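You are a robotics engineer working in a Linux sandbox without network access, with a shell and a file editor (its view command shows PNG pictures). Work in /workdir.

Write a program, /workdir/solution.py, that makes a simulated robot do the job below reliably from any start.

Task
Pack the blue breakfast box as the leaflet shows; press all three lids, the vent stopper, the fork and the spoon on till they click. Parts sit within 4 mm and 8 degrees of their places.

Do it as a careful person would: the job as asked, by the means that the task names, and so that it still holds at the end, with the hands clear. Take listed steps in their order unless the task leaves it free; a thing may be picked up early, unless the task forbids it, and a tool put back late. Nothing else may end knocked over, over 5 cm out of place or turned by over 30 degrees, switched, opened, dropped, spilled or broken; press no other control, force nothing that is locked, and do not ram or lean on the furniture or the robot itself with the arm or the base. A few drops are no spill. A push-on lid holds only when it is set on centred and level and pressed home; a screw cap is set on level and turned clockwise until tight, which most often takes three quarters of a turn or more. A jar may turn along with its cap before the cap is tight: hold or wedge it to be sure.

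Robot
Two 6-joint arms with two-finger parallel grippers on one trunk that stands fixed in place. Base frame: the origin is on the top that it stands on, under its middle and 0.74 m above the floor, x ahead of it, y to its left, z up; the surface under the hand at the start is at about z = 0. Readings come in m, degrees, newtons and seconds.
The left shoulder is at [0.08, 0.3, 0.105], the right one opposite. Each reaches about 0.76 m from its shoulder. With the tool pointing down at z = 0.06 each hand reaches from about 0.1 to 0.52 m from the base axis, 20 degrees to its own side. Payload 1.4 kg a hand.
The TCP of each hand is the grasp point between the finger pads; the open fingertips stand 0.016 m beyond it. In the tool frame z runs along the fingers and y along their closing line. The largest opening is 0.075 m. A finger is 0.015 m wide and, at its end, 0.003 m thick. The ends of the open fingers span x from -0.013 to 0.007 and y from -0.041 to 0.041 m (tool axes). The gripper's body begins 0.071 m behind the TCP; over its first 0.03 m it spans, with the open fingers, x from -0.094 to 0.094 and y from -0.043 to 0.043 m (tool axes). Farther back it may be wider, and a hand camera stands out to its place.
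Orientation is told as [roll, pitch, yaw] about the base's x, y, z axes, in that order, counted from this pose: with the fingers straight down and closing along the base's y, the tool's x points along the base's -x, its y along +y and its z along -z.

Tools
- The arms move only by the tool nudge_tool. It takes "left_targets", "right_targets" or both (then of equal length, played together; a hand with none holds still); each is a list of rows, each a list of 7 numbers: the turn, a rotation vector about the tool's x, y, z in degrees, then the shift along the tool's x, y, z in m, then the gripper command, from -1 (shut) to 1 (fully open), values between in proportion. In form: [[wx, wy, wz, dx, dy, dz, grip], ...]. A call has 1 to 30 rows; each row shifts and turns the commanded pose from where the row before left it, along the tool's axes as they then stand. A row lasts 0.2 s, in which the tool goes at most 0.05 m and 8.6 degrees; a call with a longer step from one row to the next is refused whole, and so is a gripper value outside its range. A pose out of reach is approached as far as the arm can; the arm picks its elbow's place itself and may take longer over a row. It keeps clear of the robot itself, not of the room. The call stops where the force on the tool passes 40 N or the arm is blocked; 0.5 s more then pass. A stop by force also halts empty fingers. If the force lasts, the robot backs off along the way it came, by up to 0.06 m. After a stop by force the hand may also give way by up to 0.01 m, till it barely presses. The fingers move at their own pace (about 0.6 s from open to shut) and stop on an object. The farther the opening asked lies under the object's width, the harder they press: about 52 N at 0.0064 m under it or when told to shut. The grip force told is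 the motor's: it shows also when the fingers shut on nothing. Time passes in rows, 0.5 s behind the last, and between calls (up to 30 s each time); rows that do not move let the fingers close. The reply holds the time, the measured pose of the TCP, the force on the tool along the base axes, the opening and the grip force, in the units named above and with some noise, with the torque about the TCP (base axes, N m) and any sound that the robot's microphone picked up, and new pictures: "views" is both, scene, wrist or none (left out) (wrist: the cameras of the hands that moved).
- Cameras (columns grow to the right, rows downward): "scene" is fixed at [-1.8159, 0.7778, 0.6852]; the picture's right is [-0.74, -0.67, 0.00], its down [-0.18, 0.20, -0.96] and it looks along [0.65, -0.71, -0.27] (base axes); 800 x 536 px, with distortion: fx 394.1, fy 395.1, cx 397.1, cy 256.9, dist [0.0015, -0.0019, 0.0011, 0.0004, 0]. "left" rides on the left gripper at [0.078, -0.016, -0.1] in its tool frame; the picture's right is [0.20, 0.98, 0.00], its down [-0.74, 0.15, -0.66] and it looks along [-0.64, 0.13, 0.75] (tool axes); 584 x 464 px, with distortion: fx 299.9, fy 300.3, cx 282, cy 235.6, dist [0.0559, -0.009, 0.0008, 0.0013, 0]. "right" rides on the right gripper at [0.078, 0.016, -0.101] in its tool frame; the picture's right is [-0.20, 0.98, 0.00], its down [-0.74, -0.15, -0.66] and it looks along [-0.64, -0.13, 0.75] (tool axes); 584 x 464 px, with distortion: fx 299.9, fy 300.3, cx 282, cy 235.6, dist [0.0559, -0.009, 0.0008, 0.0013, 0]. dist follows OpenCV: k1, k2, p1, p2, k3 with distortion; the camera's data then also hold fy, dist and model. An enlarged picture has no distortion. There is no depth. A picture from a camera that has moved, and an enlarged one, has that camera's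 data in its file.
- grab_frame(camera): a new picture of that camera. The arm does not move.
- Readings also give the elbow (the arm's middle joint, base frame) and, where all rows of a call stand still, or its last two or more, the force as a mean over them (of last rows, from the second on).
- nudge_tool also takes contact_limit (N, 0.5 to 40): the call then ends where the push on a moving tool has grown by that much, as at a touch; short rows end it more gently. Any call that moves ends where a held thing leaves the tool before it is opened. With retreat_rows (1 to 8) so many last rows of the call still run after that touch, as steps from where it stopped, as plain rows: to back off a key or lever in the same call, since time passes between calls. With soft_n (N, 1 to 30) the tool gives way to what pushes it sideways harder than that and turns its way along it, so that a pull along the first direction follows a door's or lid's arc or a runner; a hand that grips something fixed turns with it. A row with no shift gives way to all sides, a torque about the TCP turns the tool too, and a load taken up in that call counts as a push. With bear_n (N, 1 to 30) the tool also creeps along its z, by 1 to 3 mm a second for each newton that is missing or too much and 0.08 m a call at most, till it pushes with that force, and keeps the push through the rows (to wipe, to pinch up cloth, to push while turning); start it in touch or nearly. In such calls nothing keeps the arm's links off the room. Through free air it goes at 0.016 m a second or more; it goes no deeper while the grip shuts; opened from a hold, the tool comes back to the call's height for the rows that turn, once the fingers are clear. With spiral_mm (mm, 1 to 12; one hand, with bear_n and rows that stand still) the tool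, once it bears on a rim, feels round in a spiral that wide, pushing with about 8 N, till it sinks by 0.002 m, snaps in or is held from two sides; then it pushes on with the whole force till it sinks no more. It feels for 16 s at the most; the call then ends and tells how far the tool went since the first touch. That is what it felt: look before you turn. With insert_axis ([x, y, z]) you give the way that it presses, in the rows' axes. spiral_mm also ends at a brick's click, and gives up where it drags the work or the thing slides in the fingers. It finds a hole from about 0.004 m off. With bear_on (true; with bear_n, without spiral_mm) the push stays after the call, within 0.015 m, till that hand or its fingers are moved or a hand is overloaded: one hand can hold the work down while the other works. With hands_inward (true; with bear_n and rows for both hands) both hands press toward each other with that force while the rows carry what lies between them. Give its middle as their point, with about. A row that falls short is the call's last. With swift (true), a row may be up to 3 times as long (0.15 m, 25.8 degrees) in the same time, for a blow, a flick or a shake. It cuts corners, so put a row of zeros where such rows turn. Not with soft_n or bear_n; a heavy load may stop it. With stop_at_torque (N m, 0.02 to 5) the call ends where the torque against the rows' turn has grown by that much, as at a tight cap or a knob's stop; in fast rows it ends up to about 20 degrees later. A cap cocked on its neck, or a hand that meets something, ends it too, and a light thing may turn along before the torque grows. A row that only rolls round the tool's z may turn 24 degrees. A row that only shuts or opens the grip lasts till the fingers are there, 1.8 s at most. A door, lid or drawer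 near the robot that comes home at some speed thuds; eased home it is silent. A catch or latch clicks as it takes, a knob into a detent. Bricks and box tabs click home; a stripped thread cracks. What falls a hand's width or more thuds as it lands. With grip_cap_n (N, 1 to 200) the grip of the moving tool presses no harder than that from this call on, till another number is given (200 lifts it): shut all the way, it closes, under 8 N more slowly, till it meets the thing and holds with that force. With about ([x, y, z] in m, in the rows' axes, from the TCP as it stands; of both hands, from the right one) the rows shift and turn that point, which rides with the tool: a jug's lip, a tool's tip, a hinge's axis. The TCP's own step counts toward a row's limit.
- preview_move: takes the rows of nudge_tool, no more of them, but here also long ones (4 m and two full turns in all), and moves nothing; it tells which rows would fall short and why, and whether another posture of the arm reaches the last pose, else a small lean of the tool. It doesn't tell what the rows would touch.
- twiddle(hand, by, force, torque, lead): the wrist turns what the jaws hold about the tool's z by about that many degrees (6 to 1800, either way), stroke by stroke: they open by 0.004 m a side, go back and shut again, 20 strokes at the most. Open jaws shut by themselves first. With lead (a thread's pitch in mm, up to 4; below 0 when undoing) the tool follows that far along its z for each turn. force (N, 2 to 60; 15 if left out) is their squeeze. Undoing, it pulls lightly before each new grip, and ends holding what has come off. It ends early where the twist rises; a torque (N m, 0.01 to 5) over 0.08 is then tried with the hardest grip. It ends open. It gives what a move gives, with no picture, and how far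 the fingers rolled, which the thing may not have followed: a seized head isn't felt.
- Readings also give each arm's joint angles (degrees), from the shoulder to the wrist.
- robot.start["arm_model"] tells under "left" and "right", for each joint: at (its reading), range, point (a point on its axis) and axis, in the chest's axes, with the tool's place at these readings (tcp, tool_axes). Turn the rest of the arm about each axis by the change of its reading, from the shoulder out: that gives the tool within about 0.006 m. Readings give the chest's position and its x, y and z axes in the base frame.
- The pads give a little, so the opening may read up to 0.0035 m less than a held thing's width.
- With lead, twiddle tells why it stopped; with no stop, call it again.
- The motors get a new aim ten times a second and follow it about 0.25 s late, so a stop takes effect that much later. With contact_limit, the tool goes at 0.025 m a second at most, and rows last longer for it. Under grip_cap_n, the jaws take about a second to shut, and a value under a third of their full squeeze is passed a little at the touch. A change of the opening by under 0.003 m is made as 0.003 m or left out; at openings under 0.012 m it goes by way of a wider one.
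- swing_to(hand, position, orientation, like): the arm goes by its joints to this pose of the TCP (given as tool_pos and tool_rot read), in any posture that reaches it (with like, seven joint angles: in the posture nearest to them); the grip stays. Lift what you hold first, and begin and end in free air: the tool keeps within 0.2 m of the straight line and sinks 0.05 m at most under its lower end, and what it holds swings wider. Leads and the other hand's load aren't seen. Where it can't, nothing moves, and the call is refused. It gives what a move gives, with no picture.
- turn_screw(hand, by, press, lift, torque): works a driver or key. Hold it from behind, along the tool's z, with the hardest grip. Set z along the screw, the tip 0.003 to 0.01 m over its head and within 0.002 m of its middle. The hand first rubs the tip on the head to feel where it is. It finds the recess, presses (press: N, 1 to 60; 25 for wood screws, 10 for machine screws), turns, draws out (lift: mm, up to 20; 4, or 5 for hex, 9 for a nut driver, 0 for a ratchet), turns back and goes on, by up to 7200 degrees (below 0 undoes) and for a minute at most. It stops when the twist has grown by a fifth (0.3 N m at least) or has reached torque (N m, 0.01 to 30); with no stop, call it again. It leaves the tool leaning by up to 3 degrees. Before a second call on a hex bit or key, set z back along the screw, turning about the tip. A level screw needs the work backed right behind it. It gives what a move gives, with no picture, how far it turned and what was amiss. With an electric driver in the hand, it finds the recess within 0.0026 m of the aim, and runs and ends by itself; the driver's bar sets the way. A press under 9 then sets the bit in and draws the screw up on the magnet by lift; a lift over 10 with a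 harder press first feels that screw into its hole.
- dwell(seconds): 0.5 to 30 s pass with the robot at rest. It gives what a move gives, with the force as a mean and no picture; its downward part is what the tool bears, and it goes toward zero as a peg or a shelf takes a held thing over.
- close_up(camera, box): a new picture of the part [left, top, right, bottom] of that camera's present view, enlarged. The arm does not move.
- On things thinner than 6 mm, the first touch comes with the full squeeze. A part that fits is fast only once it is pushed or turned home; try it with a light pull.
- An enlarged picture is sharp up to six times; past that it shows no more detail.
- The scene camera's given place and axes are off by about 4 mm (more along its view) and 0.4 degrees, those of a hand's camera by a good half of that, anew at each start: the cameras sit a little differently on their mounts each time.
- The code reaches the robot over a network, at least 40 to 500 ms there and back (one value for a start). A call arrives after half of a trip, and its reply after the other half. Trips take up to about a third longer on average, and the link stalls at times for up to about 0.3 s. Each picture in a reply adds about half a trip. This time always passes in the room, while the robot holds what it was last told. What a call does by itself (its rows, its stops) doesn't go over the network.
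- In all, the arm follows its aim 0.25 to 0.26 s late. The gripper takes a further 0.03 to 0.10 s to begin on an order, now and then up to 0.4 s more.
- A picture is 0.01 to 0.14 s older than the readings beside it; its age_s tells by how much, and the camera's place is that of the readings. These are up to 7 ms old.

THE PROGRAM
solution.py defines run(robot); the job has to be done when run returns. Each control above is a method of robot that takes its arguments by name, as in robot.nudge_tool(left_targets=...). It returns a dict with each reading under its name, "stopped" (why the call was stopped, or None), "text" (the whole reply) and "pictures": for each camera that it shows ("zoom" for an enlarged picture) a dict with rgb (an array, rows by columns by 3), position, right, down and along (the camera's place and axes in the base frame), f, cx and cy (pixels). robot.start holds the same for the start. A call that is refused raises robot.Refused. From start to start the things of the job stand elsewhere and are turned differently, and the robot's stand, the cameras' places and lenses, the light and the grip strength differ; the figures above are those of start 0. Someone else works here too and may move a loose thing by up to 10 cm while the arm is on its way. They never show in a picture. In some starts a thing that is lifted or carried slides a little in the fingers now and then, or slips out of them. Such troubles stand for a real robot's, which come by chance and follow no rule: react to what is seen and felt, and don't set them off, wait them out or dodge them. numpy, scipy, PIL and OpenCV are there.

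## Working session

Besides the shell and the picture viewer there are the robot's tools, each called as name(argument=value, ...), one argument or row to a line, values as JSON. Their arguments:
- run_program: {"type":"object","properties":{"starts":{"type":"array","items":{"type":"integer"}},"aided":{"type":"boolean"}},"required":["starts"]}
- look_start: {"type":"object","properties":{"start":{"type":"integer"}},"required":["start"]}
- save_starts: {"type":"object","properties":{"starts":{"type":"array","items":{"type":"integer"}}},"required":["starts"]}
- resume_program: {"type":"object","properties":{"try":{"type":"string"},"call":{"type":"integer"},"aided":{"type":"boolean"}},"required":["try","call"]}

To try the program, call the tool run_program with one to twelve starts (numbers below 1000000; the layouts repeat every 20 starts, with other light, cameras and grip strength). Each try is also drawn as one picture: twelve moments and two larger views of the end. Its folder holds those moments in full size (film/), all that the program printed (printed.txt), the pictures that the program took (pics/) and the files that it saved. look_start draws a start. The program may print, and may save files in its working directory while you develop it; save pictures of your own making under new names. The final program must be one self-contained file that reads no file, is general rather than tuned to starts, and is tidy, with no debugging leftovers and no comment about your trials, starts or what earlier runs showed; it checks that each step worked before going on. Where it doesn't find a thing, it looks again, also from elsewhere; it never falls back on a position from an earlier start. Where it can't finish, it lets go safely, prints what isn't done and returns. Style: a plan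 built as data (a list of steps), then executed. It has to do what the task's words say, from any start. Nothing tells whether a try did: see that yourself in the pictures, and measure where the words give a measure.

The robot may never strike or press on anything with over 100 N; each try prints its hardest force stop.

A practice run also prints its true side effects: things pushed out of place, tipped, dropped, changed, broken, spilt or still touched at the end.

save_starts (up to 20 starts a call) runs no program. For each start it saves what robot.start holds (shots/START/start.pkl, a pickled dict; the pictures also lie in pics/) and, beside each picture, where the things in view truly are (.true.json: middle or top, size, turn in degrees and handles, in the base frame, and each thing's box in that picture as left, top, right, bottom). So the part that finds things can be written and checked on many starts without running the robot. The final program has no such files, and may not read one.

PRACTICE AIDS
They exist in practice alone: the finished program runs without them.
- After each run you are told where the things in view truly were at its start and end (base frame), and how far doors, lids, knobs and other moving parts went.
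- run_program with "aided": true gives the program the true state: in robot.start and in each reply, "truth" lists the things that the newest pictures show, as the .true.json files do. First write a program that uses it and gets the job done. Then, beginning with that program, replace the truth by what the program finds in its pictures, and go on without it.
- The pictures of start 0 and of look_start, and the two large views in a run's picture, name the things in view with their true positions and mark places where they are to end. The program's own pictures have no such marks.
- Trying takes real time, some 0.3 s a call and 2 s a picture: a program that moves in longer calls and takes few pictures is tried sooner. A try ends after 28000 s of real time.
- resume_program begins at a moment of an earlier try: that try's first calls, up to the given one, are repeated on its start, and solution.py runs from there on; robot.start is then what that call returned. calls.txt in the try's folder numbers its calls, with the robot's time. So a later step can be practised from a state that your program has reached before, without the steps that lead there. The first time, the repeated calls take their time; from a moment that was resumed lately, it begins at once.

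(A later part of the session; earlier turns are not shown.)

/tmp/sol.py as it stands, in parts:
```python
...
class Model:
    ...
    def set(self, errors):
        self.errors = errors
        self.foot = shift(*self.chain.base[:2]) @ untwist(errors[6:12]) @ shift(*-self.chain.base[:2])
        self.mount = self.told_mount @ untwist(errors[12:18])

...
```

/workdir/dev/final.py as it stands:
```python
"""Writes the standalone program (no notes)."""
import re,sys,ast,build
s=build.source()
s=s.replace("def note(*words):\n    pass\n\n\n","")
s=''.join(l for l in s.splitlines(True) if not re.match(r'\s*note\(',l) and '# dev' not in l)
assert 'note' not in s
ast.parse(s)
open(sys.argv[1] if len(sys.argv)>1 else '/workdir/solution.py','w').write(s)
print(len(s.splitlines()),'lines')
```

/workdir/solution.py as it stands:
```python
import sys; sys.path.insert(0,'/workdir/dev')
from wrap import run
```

```bash
cd /workdir; ./nl 081_start215 082_start218 | grep -v allows | head -50; ./lg 082_start218 | grep -v allows | grep -v 'press ' | cut -c1-170 | head -110
```

```text
== 081_start215
#0/0 STEP stopper
#8/3 orient stopper 10.3 m0.47 s282 90 m0.90 s342 180 m0.33 s375 44 m0.43 s308
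#8/3 carry stopper ('left', 9.1, 'relay', 16, 30)
#30/8 orient stopper 17.2 m0.33 s288 84.2 m0.43 s309 180 m0.19 s379 40.9 m0.91 s285
#30/8 carry stopper ('left', 3.4, '', 21, 20)
#58/16 pressed True [-0.6 0.5 -0.4 -0.7 0.4 -0.2]
#63/17 seated [0 0 0 0 0.3 -0.1] est(73.9 -0.4 62.9 0)
== 082_start218
#0/0 STEP stopper
#9/3 orient stopper 17.7 m0.55 s301 90 m0.91 s299 165 m0.41 s380 29.8 m0.66 s301
#10/3 carry stopper ('right', 8.4, 'relay', 16, 30)
#33/8 orient stopper 0.000462 m0.31 s281 90 m0.45 s282 180 m0.27 s384 44 m0.92 s286
#33/8 carry stopper ('right', 3.7, '', 24, 20)
#64/16 pressed True [0.2 -0.5 -0.4 -0.3 -0.7 0.9]
#70/17 seated [0 0 0 0.1 0 0] est(74.3 0.1 61.8 0)
['079_start218', '389', '1']
#0/0 STEP stopper
 .3 r n18 [159.4 -402.6 119.1] F [1 2 1] w74.9 g0 
 .6 r n17 [168.9 -482.1 95.2] F [-0 3 -1] w74.9 g0 
 .8 r n10 [262.9 -442.7 110 ] F [-2 2 -1] w74.9 g0 
#9/3 orient stopper 17.7 m0.55 s301 90 m0.91 s299 165 m0.41 s380 29.8 m0.66 s301
#10/3 carry stopper ('right', 8.4, 'relay', 16, 30)
 .12 r n11 [164.4 -433.6 83 ] F [1 -1 2] w74.9 g0 
#13/4 sight stopper [0 0 0.1 1.1 -0.7 0] m0.84 s96
 .14 r n5 grip=200 [164.3 -435.8 47.2] F [2 -0 2] w31.3 g0 
#15/5 sight stopper [0 0 0.7 0.4 -0.6 0] m0.92 s90
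 .16 r n2 cont=15 [165.9 -434.5 40.3] F [0 -1 1] w31.3 g0 
 .17 r n4 cont=15 [165.1 -435.6 24.5] F [-0 0 1] w31.3 g0 
#17/5 down 1.06 [0 0 -0.2 -0.4 0.1 -1] [0 0 0]
 .18 r n1 [164.8 -436.4 24.6] F [2 -1 0] w16.6 g52 
 .19 r n1 [164.8 -436.4 24.6] F [1 0 -0] w16.6 g52 
 .20 r n5 [166.2 -435.8 83.9] F [-0 2 -3] w16.6 g53 
 .23 r n41 [336.1 -298 74.4] F [-3 2 -1] w16.6 g52 
 .24 r n8 cont=15 [335.3 -297.9 36.2] F [-1 -1 0] w16.6 g52 
 .25 r n2 cont=15 [336.4 -297.3 30.6] F [0 -1 1] w16.6 g52 
 .26 r n1 [336.2 -297 29.7] F [1 -2 -0] w30.2 g0 
 .27 r n5 [336.7 -298.1 89.8] F [-2 2 -2] w30.2 g0 
 .28 r n10 [295 -280.1 131.6] F [-0 -0 -1] w74.9 g0 
 .30 r n21 [310.7 -357.2 117.1] F [-4 1 -2] w74.9 g0 
 .32 r n8 [345.6 -321.6 108.1] F [1 -1 1] w74.9 g0 
#33/8 orient stopper 0.000462 m0.31 s281 90 m0.45 s282 180 m0.27 s384 44 m0.92 s286
#33/8 carry stopper ('right', 3.7, '', 24, 20)
 .35 r n36 [339 -282.6 91 ] F [3 -0 0] w74.9 g0 
#36/9 sight stopper [0 0 -1.1 0.1 -0.9 0.3] m1.00 s112
 .37 r n5 grip=200 [340.5 -284.2 57.5] F [1 1 1] w28.4 g0 
#38/10 sight stopper [0 0 -0.5 0.3 -0.9 -0.1] m0.93 s114
 .39 r n2 cont=15 [340.7 -285.2 51.4] F [1 -0 1] w28.4 g0 
 .40 r n4 cont=15 [339.4 -283.9 32.3] F [0 -0 2] w28.4 g0 
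#40/10 down -0.654 [0 -0.1 0.1 0.9 -1 0.3] [0 0 0]
 .41 r n1 [339 -284.2 32.5] F [-0 0 0] w16.2 g52 
 .42 r n1 [339 -284.2 32.5] F [0 -1 -0] w16.2 g52 
 .43 r n6 [340.6 -283.7 90.6] F [0 0 -2] w16.2 g52 
 .46 r n61 [306.2 -125.6 122 ] F [0 0 0] w16.2 g52 
 .48 l n19 [312.8 149 255 ] F [3 1 2] w74.9 g0 
 .49 r n1 [306.1 -125.6 122 ] F [1 -0 -0] w16.2 g52 
#50/11 sight box lid [-0.4 0.3 0.2 0.1 0.8 0.1] m0.98 s660
#51/12 watcher box lid [0 -0.1 0.5 1.1 3.1 -1.3] m0.88 s641
#51/12 held stopper [0 0 0 1.4 -0.1 0] m0.85 s82
#51/12 sight box lid [-0.1 0 0 0 0 0.1] m0.93 s1294
#51/12 at est(76 2.1 102.7 0)
 .52 r n3 cont=15 [305.6 -123.4 110.3] F [1 -0 0] w16.2 g52 
 .53 r n4 cont=15 [303.9 -124.1 94.7] F [1 2 1] w16.2 g52 
#54/13 sight box lid [0 -0.1 -0.1 0.4 0.5 0.6] m0.97 s638
#55/14 watcher box lid [-0.1 -0.2 0.4 1.3 3.3 -0.9] m0.92 s569
#55/14 held stopper [0 0 0 0 0 -0.1] m0.88 s79
#55/14 sight box lid [0 0 0 0 0 0] m0.94 s1204
#55/14 at est(76 -0.3 74.9 0)
 .56 r n1 cont=15 [304.5 -123.5 92.4] F [0 -2 -1] w16.2 g52 
 .57 r n1 cont=15 [304.5 -121.9 89.7] F [0 0 -0] w16.2 g52 
 .58 r n2 cont=15 [304.8 -123.4 82.8] F [-1 1 2] w16.2 g52 
#59/15 sight box lid [-0.2 0 -0.3 0.3 -1.4 -0.6] m0.96 s600
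#60/16 watcher box lid [-0.2 -0.3 0.1 1.7 1.6 -1.6] m0.95 s495
#60/16 held stopper [0 0 0 0 0 0.1] m0.94 s57
#60/16 sight box lid [0 0 0 0 0 -0.1] m0.95 s1092
#60/16 at est(73.7 0.1 63.4 0)
#60/16 down 0.728 1.61 1.62
 .61 r n2 [304.4 -122.5 80.9] F [0 -0 5] w16.2 g52 
 .62 r n2 [304 -122.8 80.2] F [-2 0 8] w16.2 g52 
 .63 r n2 [304 -122.3 78.8] F [1 3 10] w16.2 g53 {'heard': 'snap'}
 .64 r n2 [305.2 -123.5 80.2] F [-1 1 3] w16.2 g52 
#64/16 pressed True [0.2 -0.5 -0.4 -0.3 -0.7 0.9]
 .65 r n1 [304.9 -123.1 79.4] F [-1 -2 1] w21.2 g0 
 .66 r n3 [305.8 -123.2 112.6] F [-1 0 -1] w21.2 g0 
 .68 l n19 [171.2 530.9 219.2] F [-1 -3 -5] w74.9 g0 
 .69 r n7 [252.5 -92.7 188.4] F [1 2 2] w74.9 g0 
#70/17 sight box lid [0.3 -0.1 0.2 -0.1 1.7 0.2] m0.96 s669
#70/17 sight stopper [0 0 0 -0.5 -0.5 0] m0.92 s91
#70/17 seated [0 0 0 0.1 0 0] est(74.3 0.1 61.8 0)
 .72 r n26 [167.5 -532.9 219.8] F [-1 2 -4] w74.9 g0 
```

```bash
cd /workdir; for r in runs/06[0-9]_* runs/07[0-9]_*; do [ -f $r/log.txt ] && awk -v r=${r#runs/} '/STEP/{s=$3" "$4" "$5} /setback/{ $1=""; print r" ["s"]"$0} /pressed False/{print r" ["s"] pressed False"}' $r/log.txt; done | grep -v 'not where it was' | sed 's/  */ /g' | cut -c1-130 | uniq -c | tail -70; ls runs | grep -c '^0[67]'
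```

```text
      1 065_start114 [red pot lid] setback the fingers did not get round the red pot lid
      1 065_start114 [second sandwich ] setback the second sandwich is not in the hand
      2 065_start115 [stopper ] setback the fingers did not get round the stopper
      2 065_start124 [red pot lid] setback the fingers did not get round the red pot lid
      1 065_start126 [fork ] setback the hand is empty
      1 065_start127 [second sandwich ] setback the hand is empty
     16 073_start124 [red pot lid] setback the arm fell short
      1 075_start129 [green pot ] setback the green pot is not in the hand
      1 075_start132 [spoon ] pressed False
      2 075_start135 [stopper ] setback the fingers did not get round the stopper
      1 075_start135 [stopper ] pressed False
      1 075_start143 [second sandwich ] setback the hand is empty
      1 075_start154 [red pot lid] setback the fingers did not get round the red pot lid
      1 075_start154 [stopper ] pressed False
      2 076_start135 [stopper ] setback the fingers did not get round the stopper
      3 078_start135 [stopper ] pressed False
      1 078_start200 [box lid ] pressed False
      1 078_start201 [green pot ] setback the fingers did not get round the green pot
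      2 078_start202 [box lid ] pressed False
      1 078_start204 [red pot lid] setback the fingers did not get round the red pot lid
      1 078_start206 [second sandwich ] setback the hand is empty
      1 078_start206 [box lid ] setback the hand is empty
      3 078_start206 [stopper ] pressed False
      3 079_start206 [stopper ] pressed False
      1 079_start206 [stopper ] setback the stopper is not in the hand
      1 079_start217 [green pot ] setback the fingers did not get round the green pot
75
```

```bash
cd /workdir; ./py final.py /tmp/sol.py; awk 'length>120{c++} length>130{d++} END{print c,d}' /tmp/sol.py; ./py - <<'EOF'
import ast,re,collections
s=open('/tmp/sol.py').read(); t=ast.parse(s)
words=collections.Counter(re.findall(r'[A-Za-z_]\w*',s))
defs=set()
for n in ast.walk(t):
    if isinstance(n,(ast.FunctionDef,ast.ClassDef)): defs.add(n.name)
    if isinstance(n,ast.alias): defs.add(n.asname or n.name)
for n in t.body:
    if isinstance(n,ast.Assign):
        for x in ast.walk(n.targets[0]):
            if isinstance(x,ast.Name): defs.add(x.id)
print('unused globals',[d for d in defs if words[d]<2])
for f in ast.walk(t):
    if isinstance(f,ast.FunctionDef):
        st={x.id for x in ast.walk(f) if isinstance(x,ast.Name) and isinstance(x.ctx,ast.Store)}|{a.arg for a in f.args.args}
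        ld={x.id for x in ast.walk(f) if isinstance(x,ast.Name) and isinstance(x.ctx,ast.Load)}
        u=st-ld-{'_','self'}
        if u: print(f.name,u)
attrs=collections.Counter(x.attr for x in ast.walk(t) if isinstance(x,ast.Attribute) and isinstance(x.ctx,ast.Load))
print('attrs never read',{x.attr for x in ast.walk(t) if isinstance(x,ast.Attribute) and isinstance(x.ctx,ast.Store) and not attrs[x.attr]})
print('no docstring',[f.name for f in ast.walk(t) if isinstance(f,(ast.FunctionDef,ast.ClassDef)) and not ast.get_docstring(f)])
EOF
```

```text
2056 lines
48 10
unused globals ['__getitem__', 'run', 'wrap']
press {'aim'}
attrs never read set()
no docstring ['pose', 'shift', 'inverse', 'apply', 'rotvec', 'untwist', 'norm', 'unit', 'yaw_of', 'lean_of', 'wrap', 'read_pose', 'camera_pose', 'oval', 'prism', 'slab', 'sandwich', 'hand_shapes', 'is_wood', 'Thing', 'corners', 'Packer', 'run', '__init__', 'forward', '__init__', 'set', 'slack', 'tool', '__init__', 'period_at', '__init__', 'place', 'pixels', 'hand', 'middle', 'covers', 'cameras', 'misses', 'root', 'middle', '__init__', '__getitem__', 'shapes', 'over_box', 'screens', 'boards', 'candidates', '__init__', 'reading', 'q', 'tool', 'row', 'follow', 'grip', 'height_over', 'rise', 'least', '__init__', 'site', 'in_hand', 'at_rest', '__init__', 'other', 'obstacles', 'park', 'survey', 'guess', 'plan', 'let_go', 'set_down', 'pose', 'demerit', 'demerit', 'above', 'look']
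```

```bash
cd /workdir; cp -r src src_bak_079; for f in src/*.py; do awk -v f=$(basename $f) 'length>120 && !/^ *note\(/{print f":"NR": "$0}' $f; done
```

```text
b_chain.py:79:     USUAL = np.r_[np.zeros(6), 0, -0.9 * DEG, 0, 7 * MM, 0, -5 * MM, np.zeros(6), np.array([4, -4, 20, 40, 21, 7]) * DEG / 100]
c_shape.py:71:         beside = (np.abs(self.tangents @ self.tangents[self.sharp].T) > 0.9) & (across > 0.6 * MM) & (across > 0.45 * norm(apart))
d_parts.py:45:                        *(prism([(88 * s, 59.2), (90 * s, 61.6), (95.6 * s, 56), (93.2 * s, 54)], 0, 56) for s in (1, -1)))],
d_parts.py:53: FORK_PRINT = np.array([(-68.5, -3.3), (19, -3.3), (35.2, -12.2), (42, -12.2), (42, 12.2), (35.2, 12.2), (19, 3.3), (-68.5, 3.3)])
d_parts.py:57:                 loops=[oval(48.8, 29.6, 11.1, 43.9, 43), np.c_[FORK_PRINT - [0, 43], [11.1] * 8], oval(8.8, 8.8, 11.1, 74, steps=12)])
d_parts.py:62: SPOON = Shape([STEM, np.vstack([oval(48.5, 30, 8.5, 44), oval(48.5, 30, 7, 44), oval(29, 18, 2, 44)])], smooth=True, spacing=2.5)
d_parts.py:80:     grips: for each way that it can lie: where the fingertips go, the turn of their closing line from y, and the width there.
d_parts.py:154:     'long divider': Kind(LONG_DIVIDER, WHOLE, 10, 45, {UPRIGHT: [((0, y, 31), 90, 3) for y in (-22, 22)]}, reach=3, marks=RIBS,
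e_view.py:138:                 points, planes, outer = apply(guesses[i].pose, local), planes @ view.camera[:3, :3].T, np.isfinite(right)
e_view.py:149:                 tally[i] += [lengths.sum(), lengths @ (found * (np.abs(miss) < 2 * precision)), lengths @ outer, np.nansum(lengths * right)]
g_world.py:95:         score = cv2.filter2D(votes, -1, inside / inside.sum() - 0.7 * around / around.sum(), borderType=cv2.BORDER_CONSTANT)
g_world.py:141:         return sum((t.stands for t in placed), self.fixtures) + [(t.kind.shape, t.pose) for t in placed if t not in without]
g_world.py:175:         self.bare = cv2.morphologyEx((plan_map(views, 'wood', 0) > 0.7).astype(np.uint8), cv2.MORPH_OPEN, np.ones((9, 9)))
g_world.py:179:             self.search([t for t in self.things.values() if t.pose is None and large > t.kind.shape.radius > small], views)
g_world.py:194:             choices = [{t: g for t, g in zip(rivals, guesses) if g} for guesses in product(*(tried[t.kind, colour] + [None] for t in rivals))]
g_world.py:195:             choices = [c for c in choices if not any(a.covers(b.middle) or b.covers(a.middle) for a, b in combinations(c.values(), 2))]
g_world.py:203:             thing.doubtful = bool(thing.kind.grips[UPRIGHT]) and (guess.match < thing.kind.sure or lean_of(thing.pose) > 30 * DEG)
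g_world.py:219:         votes = plan_map(views, 'ridge' if kind.reach < 5 else thing.colour, floor + kind.level * MM, prints) * self.table
g_world.py:227:                 for T in seeds(votes, kind.shape, np.eye(4), HALF if kind.marks else kind.period, 6 if kind.stable else 10)]
g_world.py:244:         starts, unsure = [thing.pose], [t for t in self.things.values() if t is thing or t.doubtful and t.kind.grips[UPRIGHT]]
g_world.py:268:         flat = self.fitted(Guess(shape, guess.colour, shift(*offset) @ T, doubt(0.05, 5, 5, 0.3)), views, 5 * MM, [thing])
h_arm.py:152:         return self.reading('gripper_force') > SLACK and -4 * MM < less < min((14 if kind.shut else 6) * MM, 0.7 * width)
h_arm.py:226:             short = re.search(r'short: row ([\d, ]+)', self.robot.preview_move(**{self.hand + '_targets': rows})['text'])
h_arm.py:235:         joints = self.model.joints(np.array([self.above(T, HOVER), self.above(T, HOVER / 2), shift(z=-4 * MM) @ T, *around]))
h_arm.py:260:             room = gaps(self.skin(np.vstack([start, path]), max(self.opening, self.reading('width')), load), shapes, 30 * MM)
i_holds.py:33:         for (rank, (tip, line, width)), flip, pitch, roll in product(enumerate(grips), (0, HALF), PITCHES, np.radians(kind.rolls)):
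i_holds.py:35:             tips = shift(*np.array(tip) * MM) @ shift(z=-abs(np.sin(roll)) * width * MM / 2) @ spin(2, line * DEG + flip)
i_holds.py:112:         return Site(ways, np.array([strain(arm, tools, self.widths + 2 * play, rise, shapes) + extra for arm in self.arms]))
i_holds.py:126:         site = self.site(ways, asides + (MM if boxed else PLAY), HOVER if boxed else HOVER / 2, world.shapes(), asides / ASIDE)
i_holds.py:127:         jaws = np.array([(x, y, z) for x in (-5 * MM, 5 * MM) for y in np.linspace(-0.5, 0.5, 25) for z in (0, 15 * MM)])
i_holds.py:128:         jaws = apply(site.ways[:, None] @ self.holds, jaws * np.array([(1, width, 1) for width in self.widths])[:, None])
i_holds.py:137:         self.start.costs[self.arms.index(carry.arm)] += 2.5 * ramp(angles, 90 * DEG, 0) * (norm(apart[..., :3, 3]) < 0.05)
i_holds.py:140:         """The cost of getting to each spot, by way of others, from a site; both are given by the costs of their holds."""
i_holds.py:174:             handy = (self.start.least + self.goal.least).min() < self.start.least.min() + self.goal.least.min() + 2 * RELAY
i_holds.py:180:             onward = np.r_[[0] * direct, self.spread(self.goal.least, np.array([s.least for s in spots])) if spots else []]
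i_holds.py:196:                 return Carry(totals.min(), self.arms[arm], poses[0], self.holds[hold], self.widths[hold], poses[1], ends[end] is not self.goal)
j_skills.py:70:         """Up to three postures from which the arm's camera sees the point at about this slant and distance, best first."""
j_skills.py:78:         cost += 12 * ramp(cdist(cameras[:, :3, 3], [apply(T, shape.middle)[0] for shape, T in other]).min(1), 0.28, 0.15)
j_skills.py:91:         return Guess(thing.kind.shape, self.world.tint(thing, thing.pose), thing.pose, doubt(4 if tilted else 0.3, slack, slack, 1))
j_skills.py:118:             hidden = any(shape.hides(apply(inverse(T), eye)[0], apply(inverse(T), thing.middle), 5 * MM)[0] for shape, T in screens)
j_skills.py:137:             (arm, np.array([x, y * MIRROR[arm.hand][0], 0.02])) for arm in arms for x, y in product((0.15, 0.4), (0.05, 0.45))]
j_skills.py:219:             hidden = np.any([part.hides(apply(inverse(at), eye)[0], apply(inverse(at), points), 3 * MM * (part is PALM)) for part, at in hand], axis=0)
j_skills.py:222:         for q in self.vantages(watcher, middle, (40 if shape is BOX_LID else 55) * DEG, 0.38, arm.shapes(arm.model.joints(T)), demerit)[:1]:
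j_skills.py:256:         """Fits the held part, along with other guesses; a part that is not free is taken to be in the hand as it was."""
j_skills.py:267:             slides = [Guess(held.shape, held.colour, tool @ shift(z=z * MM) @ spin(1, angle) @ arm.in_hand, unsure, tool)
j_skills.py:301:         """Brings the held part over its seat, lowers it, presses it home if it clicks, and lets go; tells whether it went in."""
j_skills.py:347:         arm = min(self.arms, key=lambda arm: norm(arm.model.chain.base - thing.middle) + norm(arm.tool[:3, 3] - thing.middle) / 4)
j_skills.py:425:                 carry = refused and held and self.plan(thing, goals, rise, failed, False) or self.plan(thing, goals, rise, failed)
```

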